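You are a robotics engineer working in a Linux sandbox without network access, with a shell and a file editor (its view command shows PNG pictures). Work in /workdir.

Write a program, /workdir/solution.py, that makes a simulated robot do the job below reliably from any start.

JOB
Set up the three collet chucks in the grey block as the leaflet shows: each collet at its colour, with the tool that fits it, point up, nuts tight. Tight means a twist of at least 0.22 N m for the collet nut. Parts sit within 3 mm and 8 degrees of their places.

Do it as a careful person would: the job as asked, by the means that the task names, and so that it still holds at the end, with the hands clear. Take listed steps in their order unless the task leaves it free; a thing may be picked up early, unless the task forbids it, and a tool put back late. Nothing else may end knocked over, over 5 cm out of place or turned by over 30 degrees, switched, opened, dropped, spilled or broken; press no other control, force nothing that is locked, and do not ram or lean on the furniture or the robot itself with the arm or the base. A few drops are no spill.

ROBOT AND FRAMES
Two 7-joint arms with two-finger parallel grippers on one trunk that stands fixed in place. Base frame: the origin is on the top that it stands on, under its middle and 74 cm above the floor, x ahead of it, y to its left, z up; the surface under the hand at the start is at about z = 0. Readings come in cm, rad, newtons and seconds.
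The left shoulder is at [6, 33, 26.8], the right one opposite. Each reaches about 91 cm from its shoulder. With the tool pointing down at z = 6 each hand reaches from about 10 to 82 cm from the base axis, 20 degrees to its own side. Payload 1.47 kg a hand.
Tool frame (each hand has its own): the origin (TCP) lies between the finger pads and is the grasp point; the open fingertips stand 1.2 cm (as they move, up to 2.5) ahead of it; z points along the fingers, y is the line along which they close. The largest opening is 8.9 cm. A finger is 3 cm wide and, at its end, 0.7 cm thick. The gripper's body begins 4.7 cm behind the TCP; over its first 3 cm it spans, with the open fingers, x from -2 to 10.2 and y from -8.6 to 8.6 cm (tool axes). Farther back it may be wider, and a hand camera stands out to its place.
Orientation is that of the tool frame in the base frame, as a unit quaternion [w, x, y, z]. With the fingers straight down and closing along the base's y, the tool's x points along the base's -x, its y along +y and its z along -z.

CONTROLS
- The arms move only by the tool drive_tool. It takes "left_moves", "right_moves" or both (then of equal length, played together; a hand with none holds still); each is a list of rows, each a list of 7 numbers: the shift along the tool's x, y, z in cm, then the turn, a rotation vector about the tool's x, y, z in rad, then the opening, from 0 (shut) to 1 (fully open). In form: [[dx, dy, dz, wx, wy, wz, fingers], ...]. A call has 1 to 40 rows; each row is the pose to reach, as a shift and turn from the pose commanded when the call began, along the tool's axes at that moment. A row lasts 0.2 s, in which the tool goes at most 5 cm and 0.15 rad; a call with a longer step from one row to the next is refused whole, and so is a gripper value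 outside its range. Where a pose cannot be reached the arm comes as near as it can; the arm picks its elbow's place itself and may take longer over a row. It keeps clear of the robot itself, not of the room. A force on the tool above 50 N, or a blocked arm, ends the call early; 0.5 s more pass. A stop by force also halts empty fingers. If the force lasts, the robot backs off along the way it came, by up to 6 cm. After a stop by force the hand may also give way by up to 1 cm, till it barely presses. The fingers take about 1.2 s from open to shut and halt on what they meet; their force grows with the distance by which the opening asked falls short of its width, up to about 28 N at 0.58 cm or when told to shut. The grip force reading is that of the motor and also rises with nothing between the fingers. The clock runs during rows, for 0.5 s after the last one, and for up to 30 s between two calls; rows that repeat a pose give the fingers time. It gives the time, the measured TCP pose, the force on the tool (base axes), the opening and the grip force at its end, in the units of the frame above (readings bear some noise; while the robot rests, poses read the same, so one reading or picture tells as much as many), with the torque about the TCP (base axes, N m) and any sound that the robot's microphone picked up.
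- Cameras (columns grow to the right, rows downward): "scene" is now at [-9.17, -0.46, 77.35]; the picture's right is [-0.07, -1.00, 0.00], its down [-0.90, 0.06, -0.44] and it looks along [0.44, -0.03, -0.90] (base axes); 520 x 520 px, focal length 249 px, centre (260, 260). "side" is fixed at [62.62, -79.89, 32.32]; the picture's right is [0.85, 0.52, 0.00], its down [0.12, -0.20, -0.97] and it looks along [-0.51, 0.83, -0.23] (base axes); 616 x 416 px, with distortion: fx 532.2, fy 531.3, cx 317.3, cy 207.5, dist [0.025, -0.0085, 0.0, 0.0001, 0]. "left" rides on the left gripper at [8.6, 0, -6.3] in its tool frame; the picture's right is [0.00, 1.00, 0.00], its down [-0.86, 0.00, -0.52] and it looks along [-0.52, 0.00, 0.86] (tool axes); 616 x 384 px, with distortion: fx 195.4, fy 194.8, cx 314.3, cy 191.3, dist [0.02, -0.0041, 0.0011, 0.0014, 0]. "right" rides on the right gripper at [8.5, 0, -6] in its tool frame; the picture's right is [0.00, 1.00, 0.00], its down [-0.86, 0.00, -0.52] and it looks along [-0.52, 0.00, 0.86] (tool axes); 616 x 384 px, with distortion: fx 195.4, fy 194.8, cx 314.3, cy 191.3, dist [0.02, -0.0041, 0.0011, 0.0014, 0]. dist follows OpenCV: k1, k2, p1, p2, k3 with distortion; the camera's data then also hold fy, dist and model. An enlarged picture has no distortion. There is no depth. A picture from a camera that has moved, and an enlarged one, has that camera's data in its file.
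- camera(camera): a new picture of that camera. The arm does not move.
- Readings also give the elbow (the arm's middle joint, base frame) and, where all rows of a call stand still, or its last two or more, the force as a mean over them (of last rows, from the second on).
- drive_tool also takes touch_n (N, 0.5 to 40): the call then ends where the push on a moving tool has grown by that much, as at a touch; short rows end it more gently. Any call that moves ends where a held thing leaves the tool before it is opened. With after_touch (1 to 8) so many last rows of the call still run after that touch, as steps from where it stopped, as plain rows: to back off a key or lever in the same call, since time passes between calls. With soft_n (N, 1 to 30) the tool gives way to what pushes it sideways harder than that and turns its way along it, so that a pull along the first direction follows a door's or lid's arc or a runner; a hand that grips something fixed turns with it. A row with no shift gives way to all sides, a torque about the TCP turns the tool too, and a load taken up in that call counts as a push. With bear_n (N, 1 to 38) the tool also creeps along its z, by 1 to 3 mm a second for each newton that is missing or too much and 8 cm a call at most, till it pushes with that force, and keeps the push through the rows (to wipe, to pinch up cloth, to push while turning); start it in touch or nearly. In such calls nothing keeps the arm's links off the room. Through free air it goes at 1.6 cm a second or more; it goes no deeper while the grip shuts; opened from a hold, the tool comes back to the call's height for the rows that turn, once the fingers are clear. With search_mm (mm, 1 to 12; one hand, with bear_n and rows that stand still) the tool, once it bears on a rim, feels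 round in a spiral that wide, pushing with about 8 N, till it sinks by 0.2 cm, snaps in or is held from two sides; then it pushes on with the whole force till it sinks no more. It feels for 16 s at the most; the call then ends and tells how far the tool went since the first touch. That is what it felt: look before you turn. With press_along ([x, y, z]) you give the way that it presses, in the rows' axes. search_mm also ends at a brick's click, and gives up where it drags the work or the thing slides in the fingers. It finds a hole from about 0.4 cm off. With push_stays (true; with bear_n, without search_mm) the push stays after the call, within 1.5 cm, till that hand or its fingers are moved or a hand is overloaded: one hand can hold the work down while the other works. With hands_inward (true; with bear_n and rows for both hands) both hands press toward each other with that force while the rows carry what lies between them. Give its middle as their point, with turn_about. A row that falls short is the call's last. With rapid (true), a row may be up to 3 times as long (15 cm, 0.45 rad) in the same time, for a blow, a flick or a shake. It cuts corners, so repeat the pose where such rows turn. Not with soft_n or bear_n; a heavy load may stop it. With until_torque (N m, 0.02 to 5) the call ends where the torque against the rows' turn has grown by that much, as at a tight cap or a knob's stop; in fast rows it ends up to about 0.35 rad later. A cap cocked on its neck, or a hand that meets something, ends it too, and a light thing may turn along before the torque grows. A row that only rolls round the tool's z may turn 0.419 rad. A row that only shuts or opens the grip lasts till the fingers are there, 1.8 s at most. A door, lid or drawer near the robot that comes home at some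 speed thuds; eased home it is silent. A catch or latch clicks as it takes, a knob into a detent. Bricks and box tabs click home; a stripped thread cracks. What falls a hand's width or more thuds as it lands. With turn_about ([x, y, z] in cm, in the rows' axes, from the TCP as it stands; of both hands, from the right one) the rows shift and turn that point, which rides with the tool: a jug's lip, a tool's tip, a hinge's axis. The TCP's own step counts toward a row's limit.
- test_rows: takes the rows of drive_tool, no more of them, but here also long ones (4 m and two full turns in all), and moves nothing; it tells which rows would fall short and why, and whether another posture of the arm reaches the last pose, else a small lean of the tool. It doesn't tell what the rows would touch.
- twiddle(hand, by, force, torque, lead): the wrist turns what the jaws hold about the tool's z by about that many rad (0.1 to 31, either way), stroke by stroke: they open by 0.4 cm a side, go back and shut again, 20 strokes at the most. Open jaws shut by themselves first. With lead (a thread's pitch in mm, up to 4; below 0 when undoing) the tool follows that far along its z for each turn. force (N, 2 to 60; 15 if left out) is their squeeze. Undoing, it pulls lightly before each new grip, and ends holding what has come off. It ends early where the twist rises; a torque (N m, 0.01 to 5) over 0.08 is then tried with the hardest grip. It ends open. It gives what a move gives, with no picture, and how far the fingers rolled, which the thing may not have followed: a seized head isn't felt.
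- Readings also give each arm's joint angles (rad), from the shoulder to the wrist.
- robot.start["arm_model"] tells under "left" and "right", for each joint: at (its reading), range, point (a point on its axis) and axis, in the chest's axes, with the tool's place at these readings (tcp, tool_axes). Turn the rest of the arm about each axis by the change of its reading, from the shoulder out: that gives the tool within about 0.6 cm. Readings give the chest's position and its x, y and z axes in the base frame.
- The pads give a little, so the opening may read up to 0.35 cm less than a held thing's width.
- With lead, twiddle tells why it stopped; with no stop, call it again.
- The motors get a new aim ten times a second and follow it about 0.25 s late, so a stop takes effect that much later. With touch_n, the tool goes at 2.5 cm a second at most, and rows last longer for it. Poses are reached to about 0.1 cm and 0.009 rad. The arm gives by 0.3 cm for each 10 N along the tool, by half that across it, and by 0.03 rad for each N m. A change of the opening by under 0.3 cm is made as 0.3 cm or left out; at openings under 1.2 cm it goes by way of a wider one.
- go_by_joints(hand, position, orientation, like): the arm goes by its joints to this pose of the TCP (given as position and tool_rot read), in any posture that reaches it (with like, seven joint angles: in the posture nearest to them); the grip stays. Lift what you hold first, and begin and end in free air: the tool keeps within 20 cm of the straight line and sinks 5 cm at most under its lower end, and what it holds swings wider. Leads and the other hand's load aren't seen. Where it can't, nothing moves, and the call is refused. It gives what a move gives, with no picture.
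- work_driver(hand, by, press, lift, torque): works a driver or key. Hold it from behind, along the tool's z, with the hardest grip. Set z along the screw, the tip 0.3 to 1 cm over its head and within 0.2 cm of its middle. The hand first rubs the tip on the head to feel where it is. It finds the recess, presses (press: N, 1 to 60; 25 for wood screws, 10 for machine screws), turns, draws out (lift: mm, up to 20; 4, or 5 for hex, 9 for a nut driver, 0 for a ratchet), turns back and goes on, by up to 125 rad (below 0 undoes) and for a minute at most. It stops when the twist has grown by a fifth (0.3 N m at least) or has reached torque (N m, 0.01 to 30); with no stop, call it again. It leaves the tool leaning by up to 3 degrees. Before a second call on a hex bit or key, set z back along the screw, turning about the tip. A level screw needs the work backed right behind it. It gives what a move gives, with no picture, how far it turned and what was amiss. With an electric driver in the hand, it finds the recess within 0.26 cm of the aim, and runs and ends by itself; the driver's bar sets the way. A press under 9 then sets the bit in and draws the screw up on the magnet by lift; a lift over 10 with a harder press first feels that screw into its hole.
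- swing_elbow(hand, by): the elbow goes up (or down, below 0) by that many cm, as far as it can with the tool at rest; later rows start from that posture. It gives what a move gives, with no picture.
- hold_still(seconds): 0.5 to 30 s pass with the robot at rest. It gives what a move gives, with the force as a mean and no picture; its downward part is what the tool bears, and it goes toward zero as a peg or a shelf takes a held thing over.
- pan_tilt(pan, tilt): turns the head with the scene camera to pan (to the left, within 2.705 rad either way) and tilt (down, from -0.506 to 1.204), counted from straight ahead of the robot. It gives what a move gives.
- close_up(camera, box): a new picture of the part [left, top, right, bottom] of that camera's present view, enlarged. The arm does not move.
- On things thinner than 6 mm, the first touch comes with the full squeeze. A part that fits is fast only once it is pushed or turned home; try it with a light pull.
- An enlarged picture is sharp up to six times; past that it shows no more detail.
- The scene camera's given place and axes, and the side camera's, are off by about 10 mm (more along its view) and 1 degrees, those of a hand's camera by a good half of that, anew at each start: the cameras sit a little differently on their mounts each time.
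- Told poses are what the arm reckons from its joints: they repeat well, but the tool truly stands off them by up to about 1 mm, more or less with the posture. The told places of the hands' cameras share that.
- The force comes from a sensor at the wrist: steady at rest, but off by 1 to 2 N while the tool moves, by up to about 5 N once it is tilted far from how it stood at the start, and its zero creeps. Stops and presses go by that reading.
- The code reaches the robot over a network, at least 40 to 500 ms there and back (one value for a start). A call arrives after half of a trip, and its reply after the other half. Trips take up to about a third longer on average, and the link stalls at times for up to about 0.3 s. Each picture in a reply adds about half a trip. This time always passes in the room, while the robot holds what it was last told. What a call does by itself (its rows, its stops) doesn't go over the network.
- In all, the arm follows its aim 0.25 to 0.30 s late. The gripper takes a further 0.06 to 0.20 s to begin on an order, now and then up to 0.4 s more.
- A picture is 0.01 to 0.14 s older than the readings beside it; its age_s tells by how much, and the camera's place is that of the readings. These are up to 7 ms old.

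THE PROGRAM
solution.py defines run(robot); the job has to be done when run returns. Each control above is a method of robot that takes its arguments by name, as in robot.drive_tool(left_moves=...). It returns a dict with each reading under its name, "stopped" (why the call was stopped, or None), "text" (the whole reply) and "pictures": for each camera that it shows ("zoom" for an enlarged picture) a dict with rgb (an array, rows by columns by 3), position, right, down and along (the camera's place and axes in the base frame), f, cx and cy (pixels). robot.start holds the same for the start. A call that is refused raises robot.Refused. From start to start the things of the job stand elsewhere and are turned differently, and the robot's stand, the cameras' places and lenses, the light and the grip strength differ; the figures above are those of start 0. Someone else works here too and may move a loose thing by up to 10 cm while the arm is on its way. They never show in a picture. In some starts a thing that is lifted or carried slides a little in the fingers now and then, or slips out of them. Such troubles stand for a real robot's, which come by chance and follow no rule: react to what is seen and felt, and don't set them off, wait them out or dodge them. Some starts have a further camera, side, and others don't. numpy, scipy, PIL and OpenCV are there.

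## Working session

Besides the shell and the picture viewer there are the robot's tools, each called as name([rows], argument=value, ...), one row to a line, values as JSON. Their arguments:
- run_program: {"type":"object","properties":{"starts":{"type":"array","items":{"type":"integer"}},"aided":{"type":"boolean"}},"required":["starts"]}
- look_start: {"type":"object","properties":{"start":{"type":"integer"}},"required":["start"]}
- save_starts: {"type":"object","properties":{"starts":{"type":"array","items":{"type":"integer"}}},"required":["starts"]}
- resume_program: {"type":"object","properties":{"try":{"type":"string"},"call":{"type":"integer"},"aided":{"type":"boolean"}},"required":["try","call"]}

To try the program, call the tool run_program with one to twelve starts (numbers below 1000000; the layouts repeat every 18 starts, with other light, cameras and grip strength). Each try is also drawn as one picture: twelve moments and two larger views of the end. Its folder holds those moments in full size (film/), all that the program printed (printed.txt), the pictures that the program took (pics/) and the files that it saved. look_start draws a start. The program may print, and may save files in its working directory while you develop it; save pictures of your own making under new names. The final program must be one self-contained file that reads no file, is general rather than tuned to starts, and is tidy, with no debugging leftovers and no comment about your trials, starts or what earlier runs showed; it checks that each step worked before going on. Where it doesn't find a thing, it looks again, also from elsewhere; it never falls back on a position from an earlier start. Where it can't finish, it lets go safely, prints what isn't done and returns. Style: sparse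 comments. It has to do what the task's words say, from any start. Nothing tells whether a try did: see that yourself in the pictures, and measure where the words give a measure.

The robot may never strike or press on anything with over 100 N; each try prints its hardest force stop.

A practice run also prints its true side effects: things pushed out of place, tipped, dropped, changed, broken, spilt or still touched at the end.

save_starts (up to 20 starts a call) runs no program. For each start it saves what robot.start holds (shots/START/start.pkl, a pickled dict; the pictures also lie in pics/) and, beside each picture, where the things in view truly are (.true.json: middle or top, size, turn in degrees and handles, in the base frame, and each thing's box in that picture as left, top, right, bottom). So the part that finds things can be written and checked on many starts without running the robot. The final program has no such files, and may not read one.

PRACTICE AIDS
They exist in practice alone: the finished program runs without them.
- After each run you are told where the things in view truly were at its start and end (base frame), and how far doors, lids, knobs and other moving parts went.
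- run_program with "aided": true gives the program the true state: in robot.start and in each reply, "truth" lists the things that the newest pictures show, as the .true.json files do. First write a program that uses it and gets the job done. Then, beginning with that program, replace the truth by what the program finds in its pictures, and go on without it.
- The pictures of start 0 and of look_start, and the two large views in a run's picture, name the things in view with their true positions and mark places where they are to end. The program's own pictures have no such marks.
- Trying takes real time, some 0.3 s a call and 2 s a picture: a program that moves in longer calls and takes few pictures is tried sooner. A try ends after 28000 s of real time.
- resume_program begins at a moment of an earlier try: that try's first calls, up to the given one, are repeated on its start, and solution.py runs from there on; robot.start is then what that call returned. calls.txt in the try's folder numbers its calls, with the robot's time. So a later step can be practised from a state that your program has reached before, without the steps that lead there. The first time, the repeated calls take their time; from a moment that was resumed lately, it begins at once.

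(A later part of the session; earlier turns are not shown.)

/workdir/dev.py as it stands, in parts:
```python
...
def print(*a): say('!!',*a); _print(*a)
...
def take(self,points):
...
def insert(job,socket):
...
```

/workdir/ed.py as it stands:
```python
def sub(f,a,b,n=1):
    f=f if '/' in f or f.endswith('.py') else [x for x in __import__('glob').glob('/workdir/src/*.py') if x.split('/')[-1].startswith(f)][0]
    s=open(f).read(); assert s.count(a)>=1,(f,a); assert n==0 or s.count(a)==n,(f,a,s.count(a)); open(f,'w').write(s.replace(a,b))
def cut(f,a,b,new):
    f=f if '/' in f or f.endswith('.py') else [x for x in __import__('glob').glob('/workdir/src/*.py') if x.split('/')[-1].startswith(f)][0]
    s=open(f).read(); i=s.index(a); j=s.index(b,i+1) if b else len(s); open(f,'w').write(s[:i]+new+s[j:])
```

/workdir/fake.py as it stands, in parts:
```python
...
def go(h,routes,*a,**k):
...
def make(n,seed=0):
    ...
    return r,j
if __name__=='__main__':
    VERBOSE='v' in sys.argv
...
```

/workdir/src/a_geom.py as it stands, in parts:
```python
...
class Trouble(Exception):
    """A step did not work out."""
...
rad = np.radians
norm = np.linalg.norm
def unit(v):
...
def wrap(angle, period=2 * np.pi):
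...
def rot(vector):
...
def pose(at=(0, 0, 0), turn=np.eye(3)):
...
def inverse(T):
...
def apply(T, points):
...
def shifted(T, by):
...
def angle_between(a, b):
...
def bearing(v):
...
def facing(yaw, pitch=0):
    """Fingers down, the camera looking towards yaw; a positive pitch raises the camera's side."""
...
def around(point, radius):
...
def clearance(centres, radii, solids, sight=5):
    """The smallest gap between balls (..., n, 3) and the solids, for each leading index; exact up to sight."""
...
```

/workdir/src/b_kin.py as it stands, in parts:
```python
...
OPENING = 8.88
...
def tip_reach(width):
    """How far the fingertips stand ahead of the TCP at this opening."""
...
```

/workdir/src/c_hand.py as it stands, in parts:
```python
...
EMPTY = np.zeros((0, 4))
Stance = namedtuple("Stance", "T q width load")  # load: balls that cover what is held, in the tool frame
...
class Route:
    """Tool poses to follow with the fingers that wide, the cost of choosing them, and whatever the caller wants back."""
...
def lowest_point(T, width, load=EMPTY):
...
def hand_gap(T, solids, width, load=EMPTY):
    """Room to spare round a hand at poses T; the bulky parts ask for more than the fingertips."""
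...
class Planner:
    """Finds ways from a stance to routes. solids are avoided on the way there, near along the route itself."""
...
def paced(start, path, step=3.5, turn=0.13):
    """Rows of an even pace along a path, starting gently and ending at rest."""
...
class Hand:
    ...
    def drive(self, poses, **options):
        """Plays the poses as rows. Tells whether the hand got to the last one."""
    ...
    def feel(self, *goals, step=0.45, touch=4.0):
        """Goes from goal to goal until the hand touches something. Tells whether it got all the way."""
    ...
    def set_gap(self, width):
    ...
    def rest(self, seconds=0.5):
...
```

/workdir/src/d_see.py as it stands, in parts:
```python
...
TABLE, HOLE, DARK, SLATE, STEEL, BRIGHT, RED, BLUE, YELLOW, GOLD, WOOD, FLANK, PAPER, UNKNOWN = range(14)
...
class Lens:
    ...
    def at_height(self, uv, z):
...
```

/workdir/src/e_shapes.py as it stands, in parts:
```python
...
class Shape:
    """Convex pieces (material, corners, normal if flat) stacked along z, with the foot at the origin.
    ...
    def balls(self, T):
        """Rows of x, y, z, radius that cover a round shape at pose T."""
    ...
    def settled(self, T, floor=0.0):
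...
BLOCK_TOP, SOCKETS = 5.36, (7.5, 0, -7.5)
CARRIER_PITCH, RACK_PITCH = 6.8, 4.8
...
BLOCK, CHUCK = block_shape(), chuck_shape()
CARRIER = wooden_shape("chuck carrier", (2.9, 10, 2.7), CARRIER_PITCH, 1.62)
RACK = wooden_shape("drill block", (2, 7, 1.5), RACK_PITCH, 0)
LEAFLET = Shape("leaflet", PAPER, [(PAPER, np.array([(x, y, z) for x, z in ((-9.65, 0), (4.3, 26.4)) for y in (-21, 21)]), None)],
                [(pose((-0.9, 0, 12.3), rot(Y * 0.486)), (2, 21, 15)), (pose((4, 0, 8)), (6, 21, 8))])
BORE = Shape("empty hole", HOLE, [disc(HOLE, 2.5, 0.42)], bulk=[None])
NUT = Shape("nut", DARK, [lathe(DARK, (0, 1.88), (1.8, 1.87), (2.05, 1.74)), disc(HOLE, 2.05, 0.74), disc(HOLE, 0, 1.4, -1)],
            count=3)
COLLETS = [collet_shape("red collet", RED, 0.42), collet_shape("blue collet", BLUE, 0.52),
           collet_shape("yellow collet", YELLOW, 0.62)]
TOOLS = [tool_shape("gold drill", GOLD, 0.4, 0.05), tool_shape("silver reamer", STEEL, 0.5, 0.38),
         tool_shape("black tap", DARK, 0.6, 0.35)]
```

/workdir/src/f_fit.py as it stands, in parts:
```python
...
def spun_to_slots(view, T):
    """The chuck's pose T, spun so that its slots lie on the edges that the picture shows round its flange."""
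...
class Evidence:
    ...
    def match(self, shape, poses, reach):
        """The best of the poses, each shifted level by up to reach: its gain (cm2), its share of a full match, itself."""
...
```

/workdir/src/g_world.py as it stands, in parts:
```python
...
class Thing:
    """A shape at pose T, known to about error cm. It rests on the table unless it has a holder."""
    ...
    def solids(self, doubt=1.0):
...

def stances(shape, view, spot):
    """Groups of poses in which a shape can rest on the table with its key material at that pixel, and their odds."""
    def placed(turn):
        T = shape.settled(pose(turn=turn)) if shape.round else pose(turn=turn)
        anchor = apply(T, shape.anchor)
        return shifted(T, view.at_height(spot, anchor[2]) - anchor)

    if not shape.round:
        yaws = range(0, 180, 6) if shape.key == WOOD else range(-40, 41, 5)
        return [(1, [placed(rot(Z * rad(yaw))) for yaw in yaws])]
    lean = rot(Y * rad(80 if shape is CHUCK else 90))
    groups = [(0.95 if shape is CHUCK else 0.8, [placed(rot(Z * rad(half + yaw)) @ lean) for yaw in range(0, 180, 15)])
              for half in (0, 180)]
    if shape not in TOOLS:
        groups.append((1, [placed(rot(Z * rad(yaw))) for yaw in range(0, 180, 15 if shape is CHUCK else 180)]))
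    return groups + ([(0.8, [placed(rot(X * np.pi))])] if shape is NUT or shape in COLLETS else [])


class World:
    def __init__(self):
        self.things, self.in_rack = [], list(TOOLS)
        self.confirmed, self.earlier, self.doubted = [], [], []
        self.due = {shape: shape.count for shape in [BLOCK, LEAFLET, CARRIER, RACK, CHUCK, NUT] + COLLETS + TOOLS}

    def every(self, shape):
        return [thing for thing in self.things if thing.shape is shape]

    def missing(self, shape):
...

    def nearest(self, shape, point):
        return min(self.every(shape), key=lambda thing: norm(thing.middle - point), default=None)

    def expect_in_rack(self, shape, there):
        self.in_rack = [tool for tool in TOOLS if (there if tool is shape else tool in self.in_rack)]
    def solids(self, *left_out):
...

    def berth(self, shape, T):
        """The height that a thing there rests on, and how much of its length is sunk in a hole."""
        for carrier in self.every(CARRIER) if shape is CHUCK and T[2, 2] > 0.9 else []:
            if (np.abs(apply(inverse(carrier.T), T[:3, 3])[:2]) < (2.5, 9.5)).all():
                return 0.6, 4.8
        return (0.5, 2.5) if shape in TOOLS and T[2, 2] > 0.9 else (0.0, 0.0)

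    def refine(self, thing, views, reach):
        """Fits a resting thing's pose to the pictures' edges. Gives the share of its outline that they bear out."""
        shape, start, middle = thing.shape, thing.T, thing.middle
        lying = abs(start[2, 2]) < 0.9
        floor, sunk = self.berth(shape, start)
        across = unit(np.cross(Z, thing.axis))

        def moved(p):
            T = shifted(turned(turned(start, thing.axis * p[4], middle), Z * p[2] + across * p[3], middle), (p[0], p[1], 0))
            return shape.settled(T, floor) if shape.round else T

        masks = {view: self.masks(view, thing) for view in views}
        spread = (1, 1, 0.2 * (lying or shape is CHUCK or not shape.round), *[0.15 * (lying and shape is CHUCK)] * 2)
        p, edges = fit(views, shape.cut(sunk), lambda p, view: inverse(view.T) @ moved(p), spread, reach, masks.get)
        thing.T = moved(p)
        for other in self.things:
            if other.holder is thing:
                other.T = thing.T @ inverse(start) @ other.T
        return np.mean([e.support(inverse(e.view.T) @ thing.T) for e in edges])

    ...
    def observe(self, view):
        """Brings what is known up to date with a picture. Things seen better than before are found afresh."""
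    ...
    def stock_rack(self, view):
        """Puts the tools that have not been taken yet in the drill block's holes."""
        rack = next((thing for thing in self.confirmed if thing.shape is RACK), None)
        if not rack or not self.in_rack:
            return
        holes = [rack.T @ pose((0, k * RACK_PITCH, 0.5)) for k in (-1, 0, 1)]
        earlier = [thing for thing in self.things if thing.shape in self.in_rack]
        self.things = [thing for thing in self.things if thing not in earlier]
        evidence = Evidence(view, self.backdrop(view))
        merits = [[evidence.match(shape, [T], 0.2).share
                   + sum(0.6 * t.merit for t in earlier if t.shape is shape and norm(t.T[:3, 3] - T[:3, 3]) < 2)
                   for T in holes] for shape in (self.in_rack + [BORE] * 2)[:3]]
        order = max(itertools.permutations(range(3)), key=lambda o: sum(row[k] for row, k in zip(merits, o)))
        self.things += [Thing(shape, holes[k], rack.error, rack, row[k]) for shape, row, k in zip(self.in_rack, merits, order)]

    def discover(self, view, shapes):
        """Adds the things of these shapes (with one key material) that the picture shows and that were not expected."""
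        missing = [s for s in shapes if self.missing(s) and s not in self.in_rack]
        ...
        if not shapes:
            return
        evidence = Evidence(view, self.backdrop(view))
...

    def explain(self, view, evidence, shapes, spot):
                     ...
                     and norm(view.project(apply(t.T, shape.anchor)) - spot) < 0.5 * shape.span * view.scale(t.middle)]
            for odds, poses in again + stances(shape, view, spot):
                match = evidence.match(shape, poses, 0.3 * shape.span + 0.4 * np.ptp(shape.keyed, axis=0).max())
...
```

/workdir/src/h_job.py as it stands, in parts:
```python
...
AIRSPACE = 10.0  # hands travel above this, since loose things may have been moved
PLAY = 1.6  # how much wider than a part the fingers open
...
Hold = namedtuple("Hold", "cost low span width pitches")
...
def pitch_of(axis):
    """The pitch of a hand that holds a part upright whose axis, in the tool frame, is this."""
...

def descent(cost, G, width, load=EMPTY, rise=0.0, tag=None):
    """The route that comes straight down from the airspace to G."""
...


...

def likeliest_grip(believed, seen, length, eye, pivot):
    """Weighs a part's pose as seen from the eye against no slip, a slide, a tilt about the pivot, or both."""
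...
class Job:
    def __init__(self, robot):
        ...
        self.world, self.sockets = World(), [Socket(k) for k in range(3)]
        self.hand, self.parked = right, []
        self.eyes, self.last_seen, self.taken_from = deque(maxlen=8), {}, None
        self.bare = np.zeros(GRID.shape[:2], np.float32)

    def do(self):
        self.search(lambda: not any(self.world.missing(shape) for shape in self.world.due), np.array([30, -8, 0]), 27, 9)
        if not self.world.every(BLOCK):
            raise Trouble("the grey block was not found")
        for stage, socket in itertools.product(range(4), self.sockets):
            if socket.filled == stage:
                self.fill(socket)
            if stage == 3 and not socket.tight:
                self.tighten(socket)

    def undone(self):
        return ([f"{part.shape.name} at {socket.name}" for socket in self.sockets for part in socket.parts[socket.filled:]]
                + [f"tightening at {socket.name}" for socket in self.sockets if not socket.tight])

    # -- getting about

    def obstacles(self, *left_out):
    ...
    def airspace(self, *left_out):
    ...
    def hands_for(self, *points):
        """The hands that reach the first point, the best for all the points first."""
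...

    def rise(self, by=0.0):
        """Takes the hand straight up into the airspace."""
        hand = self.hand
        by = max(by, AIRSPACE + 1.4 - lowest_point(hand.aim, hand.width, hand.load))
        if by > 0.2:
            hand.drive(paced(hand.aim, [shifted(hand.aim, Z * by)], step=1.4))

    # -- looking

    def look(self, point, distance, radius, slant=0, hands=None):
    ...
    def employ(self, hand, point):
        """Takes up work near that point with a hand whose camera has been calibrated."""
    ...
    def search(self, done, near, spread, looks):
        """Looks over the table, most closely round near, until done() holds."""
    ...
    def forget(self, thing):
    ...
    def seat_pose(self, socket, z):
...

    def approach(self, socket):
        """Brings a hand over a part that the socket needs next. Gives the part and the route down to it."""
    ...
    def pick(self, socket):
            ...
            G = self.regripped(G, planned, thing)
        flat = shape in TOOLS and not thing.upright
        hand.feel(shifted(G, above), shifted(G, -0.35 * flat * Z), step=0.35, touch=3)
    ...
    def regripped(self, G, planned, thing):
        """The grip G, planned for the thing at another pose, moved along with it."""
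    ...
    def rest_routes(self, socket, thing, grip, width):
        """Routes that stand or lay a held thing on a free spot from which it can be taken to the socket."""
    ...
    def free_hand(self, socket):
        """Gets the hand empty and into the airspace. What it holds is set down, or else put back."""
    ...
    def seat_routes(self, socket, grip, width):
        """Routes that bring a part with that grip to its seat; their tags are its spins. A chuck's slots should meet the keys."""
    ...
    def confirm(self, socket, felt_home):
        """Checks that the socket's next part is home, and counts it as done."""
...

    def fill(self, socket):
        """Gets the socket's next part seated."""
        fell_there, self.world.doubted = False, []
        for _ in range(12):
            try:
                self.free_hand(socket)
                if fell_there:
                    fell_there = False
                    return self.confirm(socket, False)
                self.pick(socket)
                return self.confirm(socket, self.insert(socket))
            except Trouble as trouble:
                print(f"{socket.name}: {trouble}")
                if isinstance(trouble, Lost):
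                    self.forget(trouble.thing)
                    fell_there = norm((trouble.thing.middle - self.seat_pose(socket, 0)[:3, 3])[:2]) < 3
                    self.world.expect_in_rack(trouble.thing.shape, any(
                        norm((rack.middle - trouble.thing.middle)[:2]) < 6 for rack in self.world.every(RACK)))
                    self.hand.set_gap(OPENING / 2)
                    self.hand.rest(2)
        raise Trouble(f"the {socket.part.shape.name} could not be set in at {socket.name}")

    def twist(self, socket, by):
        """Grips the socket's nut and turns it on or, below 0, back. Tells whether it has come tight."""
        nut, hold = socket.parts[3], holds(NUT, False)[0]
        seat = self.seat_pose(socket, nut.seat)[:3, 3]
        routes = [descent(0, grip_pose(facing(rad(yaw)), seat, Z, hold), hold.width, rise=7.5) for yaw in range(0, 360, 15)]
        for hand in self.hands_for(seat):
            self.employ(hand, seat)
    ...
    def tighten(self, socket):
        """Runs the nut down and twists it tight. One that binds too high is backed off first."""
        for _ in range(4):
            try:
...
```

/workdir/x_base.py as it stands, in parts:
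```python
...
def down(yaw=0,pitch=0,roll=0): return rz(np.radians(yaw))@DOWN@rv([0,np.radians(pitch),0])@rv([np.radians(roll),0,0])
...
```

View /workdir/v/a.png

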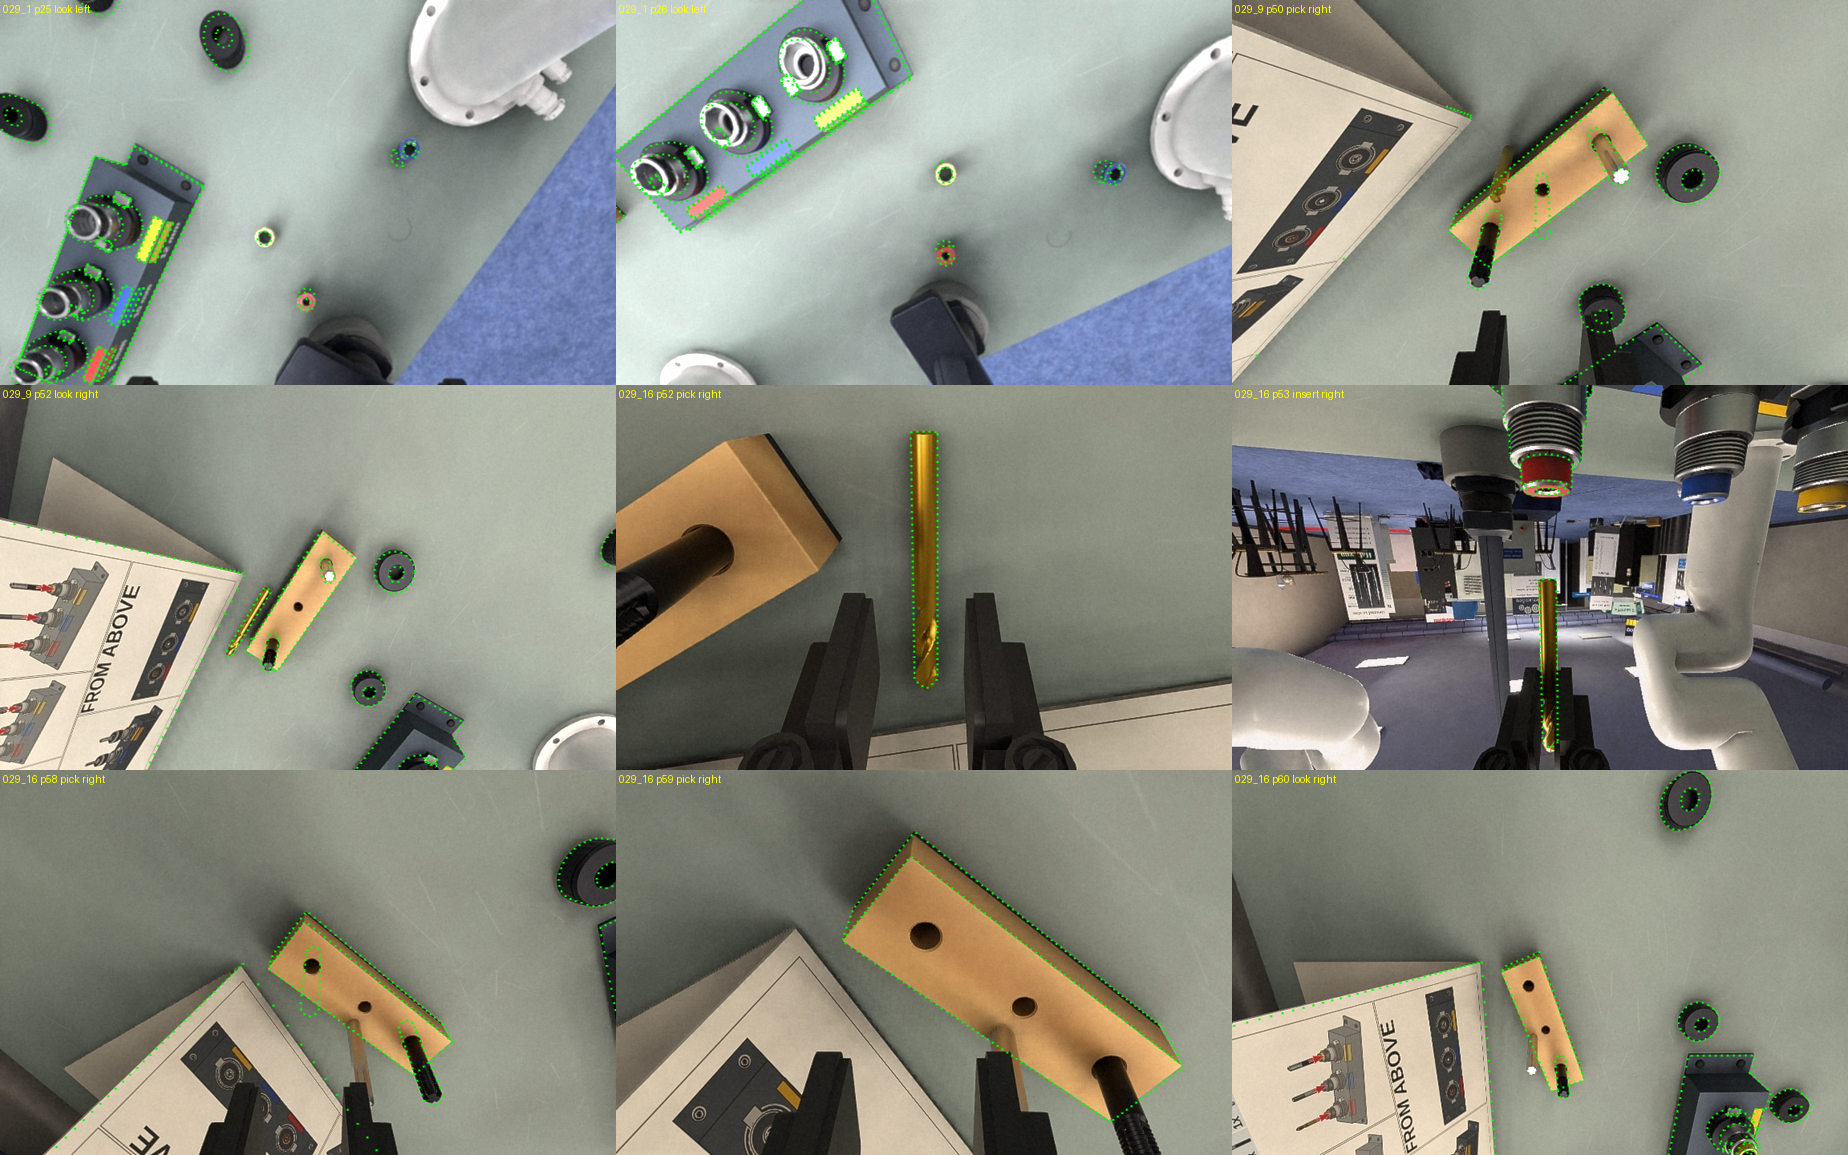

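```bash
cd /workdir && python3 - <<'E'
from ed import *
cut('g_world','def stances(','class World:','''def stances(shape, view, spot, floor):
    """Groups of poses in which a shape can rest at that height with its key material at that pixel, and their odds."""
    def placed(turn):
        T = shape.settled(pose(turn=turn), floor) if shape.round else pose(turn=turn)
        anchor = apply(T, shape.anchor)
        return shifted(T, view.at_height(spot, anchor[2]) - anchor)

    if not shape.round:
        yaws = range(0, 180, 6) if shape.key == WOOD else range(-40, 41, 5)
        return [(1, [placed(rot(Z * rad(yaw))) for yaw in yaws])]
    lean = rot(Y * rad(80 if shape is CHUCK else 90))
    groups = [(0.95 if shape is CHUCK else 0.8, [placed(rot(Z * rad(half + yaw)) @ lean) for yaw in range(0, 180, 15)])
              for half in (0, 180)]
    groups.append((0.8 if shape in TOOLS else 1, [placed(rot(Z * rad(yaw))) for yaw in range(0, 180, 15 if shape is CHUCK else 180)]))
    return groups + ([(0.8, [placed(rot(X * np.pi))])] if shape is NUT or shape in COLLETS else [])


''')
sub('g_world','''        self.things, self.in_rack = [], list(TOOLS)
''','''        self.things, self.in_rack, self.fallen = [], list(TOOLS), set()
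''')
cut('g_world','    def berth(','    def refine(','''    def berth(self, shape, T):
        """The height that a thing there rests on, and how much of its length is sunk in a hole."""
        for stand in self.things if shape.round else []:
            x, y, _ = apply(inverse(stand.T) @ T, shape.middle)
            half_x, half_y, top = TOPS.get(stand.shape, (0, 0, 0))
            if abs(x) < half_x and abs(y) < half_y:
                if T[2, 2] > 0.9 and stand.shape is CARRIER and shape is CHUCK:
                    return 0.6, 4.8
                if T[2, 2] > 0.9 and stand.shape is RACK and shape in TOOLS and np.hypot(x, wrap(y, RACK_PITCH)) < 0.5:
                    return 0.5, 2.5
                return top * (shape in self.fallen), 0.0
        return 0.0, 0.0

    def floors(self, shape, view, spot):
        """The heights that a thing seen at that pixel may rest on; one that has fallen may lie on top of another."""
        return [0.0] + [TOPS[t.shape][2] for t in self.things if shape in self.fallen and t.shape in TOPS
                        and clearance(view.at_height(spot, TOPS[t.shape][2] + shape.span)[None], 0, t.solids(), 9) < 2 * shape.span]

''')
sub('e_shapes','''LEAFLET = Shape(''','''TOPS = {BLOCK: (3.8, 11.8, BLOCK_TOP), CARRIER: (2.9, 10, 5.4), RACK: (2, 7, 3)}
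LEAFLET = Shape(''')
sub('g_world','''            for odds, poses in again + stances(shape, view, spot):''','''            for odds, poses in sum((stances(shape, view, spot, floor) for floor in self.floors(shape, view, spot)), again):''')
cut('g_world','''        merits = [[evidence.match''','''    def discover(''','''        shares = {shape: np.array([evidence.match(shape, [T], 0.2).share for T in holes]) for shape in self.in_rack + [BORE]}
        for tool in earlier:
            shares[tool.shape] += [0.6 * tool.merit * (norm((tool.T - T)[:3, 3]) < 2) for T in holes]
        order = max(itertools.permutations(range(3)),
                    key=lambda holes: sum(shares[shape][k] for shape, k in zip(self.in_rack + [BORE] * 2, holes)))
        for shape, k in zip(self.in_rack, order):
            if shape in self.fallen and shares[BORE][k] > max(0.3, shares[shape][k]):
                self.expect_in_rack(shape, False)
            else:
                self.things.append(Thing(shape, holes[k], rack.error, rack, shares[shape][k]))

''')
# grips
cut('h_job','def descent(','def likeliest_grip','''def descent(cost, G, width, load=EMPTY, rise=0.0, tag=None, slant=0 * Z, play=PLAY):
    """The route that comes down from the airspace to G, straight or at a slant."""
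    rise = max(rise, AIRSPACE + 1.4 - lowest_point(G, width, load))
    return Route(cost, [shifted(G, (Z + slant) * rise), G], width + play, tag)


def holds(shape, lying, cramped=False):
    usual, square = (0, 15, 30, 40, 50, 60), (75, 90)
    if shape is CHUCK and lying:
        return [Hold(0, 4.6, (4.8, 6.7), 4.5, (30, 40, 50, 60, 80)), Hold(1, 1.6, (3.6, 4.8), 3.1, (70, 80, 90)),
                Hold(1, 7.2, (6.7, 9.4), 3.05, (30, 45, 60) * cramped)]
    if shape is CHUCK:
        return [Hold(0, 6.9, (6.7, 9.4), 3.05, usual)]
    if shape is NUT:
        return [Hold(0, 0.2 if lying else 0.5, (0, 1.8), 3.7, usual + square * lying)]
    if shape in TOOLS and lying:
        return [Hold(abs(low - 3.8) / 2, low, (0, 8.4), 2 * shape.radius, square + (30, 45, 60) * cramped)
                for low in (3.8, 2.2, 5.4, 7)[:4 if cramped else 2]]
    if shape in TOOLS:
        return [Hold(0, 5.5, (0, 8.4), 2 * shape.radius, usual)]
    return [Hold(0, 1.4 if lying else 2.2, (0.7, 3.4), 1.95, usual + square * lying),
            Hold(2, None, (0.7, 3.4), 1.95, () if lying else (30, 40, 50, 60))]


def grip_pose(R, foot, axis, hold, floor=0.0):
    """The tool pose, turned as R, that holds a part so. With no low, the pads' upper corners pinch its top."""
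    pitch = pitch_of(R.T @ axis)
    side, sin, cos = 1 if pitch >= 0 else -1, abs(np.sin(pitch)), np.cos(pitch)
    low, inset = hold.low, np.interp(np.degrees(abs(pitch)), (0, 15, 55, 90), (1.5, 1.05, 0, -1))
    if low is None:
        low, inset = hold.span[1] - 0.6 - 3 * sin, 3 * cos - 0.45
    tip = tip_reach(hold.width)
    G = pose(foot + axis * low - R @ (side * (inset * cos - 1.5), 0, tip + inset * sin), R)
    corners = [(x, y, tip) for x in (-1.5, 1.5) for y in (-hold.width / 2 - PLAY, hold.width / 2 + PLAY)]
    return shifted(G, Z * max(0, floor + 0.15 - apply(G, corners)[:, 2].min()))


def grip_routes(thing, cramped):
    """Routes down to the grips on a thing, with the holds as tags. For a cramped place there are awkward ones too."""
    shape, floor = thing.shape, apply(thing.T, thing.shape.corners)[:, 2].min()
    lying, inverted = bool(abs(thing.axis[2]) < 0.7), thing.axis[2] < -0.7
    ends = [(thing.T[:3, 3], thing.axis), (apply(thing.T, Z * shape.length), -thing.axis)]
    rolls = (0, 12, -12, 24, -24)[:5 if shape is CHUCK or cramped and shape not in TOOLS else 1]
    yaws = [half + roll for half in (0, 180) for roll in rolls] if lying else range(0, 360, 15)
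    routes = []
    for (foot, axis), hold in itertools.product(ends if lying and cramped and shape is not CHUCK else [ends[int(inverted)]],
                                                holds(shape, lying, cramped)):
        frame = rot(Z * bearing(axis)) @ rot(Y * angle_between(Z, axis)) if lying else np.eye(3)
        levels = np.linspace(*hold.span, 60)
        for yaw, pitch in itertools.product(yaws, {*hold.pitches, *-np.array(hold.pitches)}):
            G = grip_pose(frame @ facing(rad(yaw), rad(pitch)), foot, axis, hold, floor)
            x, _, z = apply(inverse(G), foot + levels[:, None] * axis).T - np.array([[0], [0], [tip_reach(hold.width)]])
            contact = np.ptp(hold.span) * ((np.abs(x) < 1.5) & (z < 0) & (z > -3.5)).mean()
            if lean(G) < rad(62) and contact > 0.4 and not (inverted and abs(pitch) < 30):
                leans = np.abs([np.degrees(lean(G)), 90 - abs(pitch) if inverted else pitch])
                cost = hold.cost + leans.sum() / 90 + (leans ** 2).sum() / 5000 + 2 * max(0, 1.2 - contact) + 3 * abs(G[2, 1])
                slants = [0 * Z] + [0.7 * unit(-G[:3, 2] * (1, 1, 0))] * int(cramped and lean(G) > 0.4 and floor < 0.2)
                routes += [descent(cost + norm(slant) + 2 * (PLAY - play), G, hold.width, shape.balls(inverse(G) @ thing.T),
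                                   tag=hold, slant=slant, play=play) for slant in slants for play in (PLAY, 0.7)[:1 + cramped]]
    return routes


''')
cut('h_job','    def do(self):','    def undone(','''    def do(self):
        self.search(lambda: not any(self.world.missing(shape) for shape in self.world.due), np.array([30, -8, 0]), 27, 9)
        if not self.world.every(BLOCK):
            raise Trouble("the grey block was not found")
        for stage in range(4):
            for socket in self.sockets * 3:
                if socket.filled == stage:
                    self.fill(socket)
                if socket.filled == 4 and not socket.tight:
                    self.tighten(socket)
            for socket in self.sockets:
                if socket.filled == stage:
                    raise Trouble(f"the {socket.part.shape.name} could not be set in at {socket.name}")

''')
sub('h_job','''        self.hand, self.parked = right, []
''','''        self.hand, self.parked, self.way_up = right, [], Z
''')
cut('h_job','    def rise(','    # -- looking','''    def rise(self, by=0.0):
        """Takes the hand up into the airspace the way it came down."""
        hand, way, self.way_up = self.hand, self.way_up, Z
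        by = max(by, AIRSPACE + 1.4 - lowest_point(hand.aim, hand.width, hand.load))
        if by > 0.2:
            hand.drive(paced(hand.aim, [shifted(hand.aim, way * by)], step=1.4))

''')
cut('h_job','    def approach(','''        flat = shape in TOOLS''','''    def candidates(self, socket):
        """The parts that could go into the socket next, the one to take first at the front."""
        seat = self.seat_pose(socket, 0)[:3, 3]
        things = [t for t in self.world.every(socket.part.shape) if t.holder is socket or t.holder not in self.sockets]
        return sorted(things, key=lambda t: (t.holder is not socket, t.upright, norm(t.middle - seat)))

    def approach(self, socket):
        """Brings a hand over a part that the socket needs next. Gives the part and the route down to it."""
        world, shape, seat = self.world, socket.part.shape, self.seat_pose(socket, 0)[:3, 3]
        if not self.search(lambda: self.candidates(socket), self.last_seen.get(shape, seat), 14, 12):
            world.doubted = []
            world.expect_in_rack(shape, True)
            raise Trouble(f"the {shape.name} was not found")
        things = self.candidates(socket)
        for cramped, direct, thing in itertools.product((False, True), (True, False), things):
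            near = self.obstacles(thing)
            routes = [route for route in grip_routes(thing, cramped) if hand_gap(route.poses[1], near, route.width) > 0]

            def onward(plan):
                grip = inverse(plan.route.poses[1]) @ thing.T
                stance = Stance(plan.route.poses[0], plan.q, plan.route.tag.width, shape.balls(grip))
                ends = (self.seat_routes(socket, grip, stance.width) if direct else
                        self.rest_routes(socket, thing, grip, stance.width))
                plans = Planner(self.hand, stance, self.airspace(thing), near).plans(ends, batch=6, effort=7)
                return next((plan.cost for plan in plans), np.inf)

            for hand in self.hands_for(thing.middle, seat) if routes else []:
                self.employ(hand, thing.middle)
                route = hand.go(routes, self.airspace(), near, onward)
                if route:
                    hand.set_gap(route.width)
                    return thing, route
        for thing in things:
            view = thing.error > 0.2 and self.look(thing.middle, 21, 11)
            if view:
                world.observe(view)
            elif thing in world.things and thing.holder is not socket:
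                self.forget(thing)
        raise Trouble(f"the {shape.name} is out of reach")

    def pick(self, socket):
        """Takes up the socket's next part."""
        thing, route = self.approach(socket)
        hand, world, shape, hold = self.hand, self.world, thing.shape, route.tag
        G, planned = route.poses[1], thing.T
        self.last_seen[shape] = thing.middle
        if thing.holder is not socket:
            world.observe(hand.camera.take(around(thing.middle, 10)))
            thing = min(self.candidates(socket), key=lambda t: norm(t.middle - thing.middle), default=None)
            G = self.regripped(G, planned, thing)
        way = (route.poses[0] - route.poses[1])[:3, 3]
        self.way_up = way = way / way[2]
        above = way * max(0, apply(thing.T, shape.corners)[:, 2].max() + 2 - lowest_point(G, route.width))
        if not hand.feel(shifted(G, way * (hand.aim[2, 3] - G[2, 3])), shifted(G, above)):
            raise Trouble(f"something is in the way to the {shape.name}")
        if thing.holder is not socket:
            planned = thing.T
            view = hand.camera.take(around(thing.middle, shape.span + 1))
            if world.refine(thing.holder or thing, [view], 0.35) < 0.4:
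                self.forget(thing)
                raise Trouble(f"the {shape.name} is not where it was")
            if shape is CHUCK and not thing.upright:
                thing.T = spun_to_slots(view, thing.T)
            G = self.regripped(G, planned, thing)
''')
sub('g_world','''    def nearest(self, shape, point):
        return min(self.every(shape), key=lambda thing: norm(thing.middle - point), default=None)

''','')
cut('h_job','    def fill(','    def twist(','''    def fill(self, socket):
        """Tries to get the socket's next part seated."""
        fell_there, self.world.doubted = False, []
        for _ in range(7):
            try:
                self.free_hand(socket)
                if fell_there:
                    fell_there = False
                    return self.confirm(socket, False)
                self.pick(socket)
                return self.confirm(socket, self.insert(socket))
            except Trouble as trouble:
                print(f"{socket.name}: {trouble}")
                if isinstance(trouble, Lost):
                    fell_there = norm((trouble.thing.middle - self.seat_pose(socket, 0)[:3, 3])[:2]) < 3
                    self.mourn(trouble.thing)

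    def mourn(self, thing):
        """Takes note of a part that has slipped out, and gets the hand clear of it."""
        world = self.world
        self.forget(thing)
        world.fallen.add(thing.shape)
        world.expect_in_rack(thing.shape, any(norm((rack.middle - thing.middle)[:2]) < 6 for rack in world.every(RACK)))
        self.hand.set_gap(OPENING / 2)
        self.rise(5)
        self.hand.rest(2)

''')
sub('h_job','self.mourn(','self.give_up_on('); sub('h_job','def mourn(','def give_up_on(')
sub('h_job','''                print(f"{socket.name}: {trouble}")
        raise Trouble(f"the nut at {socket.name} could not be tightened")
''','''                print(f"{socket.name}: {trouble}")
''')
sub('h_job','''        """Runs the nut down and twists it tight. One that binds too high is backed off first."""
        for _ in range(4):''','''        """Tries to run the nut down and twist it tight. One that binds too high is backed off."""
        for _ in range(2):''')
E
grep -n "nearest" src/*.py dev.py fake.py; cat > t6.py <<'E'
# planning in awkward places with the kinematic stand-in
from fake import *
import fake
fake.VERBOSE=True
def case(n,stage,k,shape,T):
    r,j=make(n)
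    for s in j.sockets:
        for st in range(stage+(j.sockets.index(s)<k)):
            t=j.world.every(s.part.shape)[0]; t.holder=s; t.T=j.seat_pose(s,s.part.seat); j.world.expect_in_rack(t.shape,False); j.confirm(s,True)
    t=j.world.every(shape)[0]; t.T=T; t.holder=None; t.error=.13
    for u in j.world.things:
        if u.shape is not LEAFLET: u.error=.15
    print('CASE',n,shape.name); t0=time.time(); j.fill(j.sockets[k]); print('filled',j.sockets[k].filled>stage,round(time.time()-t0))
def lying(shape,x,y,yaw):
    R=rot(Z*rad(yaw))@rot(Y*np.pi/2); return shape.settled(pose(np.array([x,y,0])-R@shape.middle,R))
if __name__=='__main__':
    case(1,1,0,COLLETS[0],pose((7.8,-4.2,0)))
    case(9,2,0,TOOLS[0],lying(TOOLS[0],52.2,-26.5,86))
E
python3 t6.py
```

```text
CASE 1 red collet
== pick red red collet
!! go approach right FAILED 343 0.1s
!! go approach left FAILED 343 0.1s
!! go approach left FAILED 343 0.1s
!! go approach right FAILED 343 0.1s
!! go approach right [ 8.7 -4.7  5. ] yaw -30 pitch 50 cost 5.5 J6 1.3 1.0s
go insert right [27.9 12.  14. ] yaw -30 pitch 50 cost 0.0 J6 1.4 0.3s
filled True 4
CASE 9 gold drill
== pick red gold drill
!! red: the gold drill is out of reach
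== pick red gold drill
!! red: the gold drill was not found
== pick red gold drill
!! red: the gold drill was not found
== pick red gold drill
!! red: the gold drill was not found
== pick red gold drill
!! red: the gold drill was not found
== pick red gold drill
!! red: the gold drill was not found
== pick red gold drill
!! red: the gold drill was not found
filled False 0
```

```bash
cd /workdir; ls; wc -l src/*.py; cat build.sh; cat ed.py
```

```text
__pycache__
build.sh
cal.pkl
col.pkl
dbg.py
dev.py
dev_old.py
ed.py
fake.py
fing.pkl
g1.py
g10.py
g11.py
g12.py
g13.py
g14.py
g15.py
g16.py
g2.py
g3.py
g4.py
g5.py
g6.py
g7.py
g8.py
g9.py
held.py
lg.py
logmont.py
lst.py
m0.py
m1.py
m1b.py
m2.py
m3.py
mont.py
mounts.pkl
off.py
old
only_survey.py
pics
ro.py
runs
s1.py
s2.py
s3.py
sab.py
shots
solution.py
src
start0
t1.py
t2.py
t3.py
t4.py
t5.py
t6.py
v
x_base.py
   138 src/a_geom.py
    98 src/b_kin.py
   379 src/c_hand.py
   159 src/d_see.py
   136 src/e_shapes.py
   239 src/f_fit.py
   220 src/g_world.py
   606 src/h_job.py
  1975 total
#!/bin/bash
# build.sh [extra files...] -> solution.py
cd /workdir; cat src/*.py "$@" > solution.py; python3 -m py_compile solution.py && wc -l solution.py
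def sub(f,a,b,n=1):
    f=f if '/' in f or f.endswith('.py') else [x for x in __import__('glob').glob('/workdir/src/*.py') if x.split('/')[-1].startswith(f)][0]
    s=open(f).read(); assert s.count(a)>=1,(f,a); assert n==0 or s.count(a)==n,(f,a,s.count(a)); open(f,'w').write(s.replace(a,b))
def cut(f,a,b,new):
    f=f if '/' in f or f.endswith('.py') else [x for x in __import__('glob').glob('/workdir/src/*.py') if x.split('/')[-1].startswith(f)][0]
    s=open(f).read(); i=s.index(a); j=s.index(b,i+1) if b else len(s); open(f,'w').write(s[:i]+new+s[j:])
```

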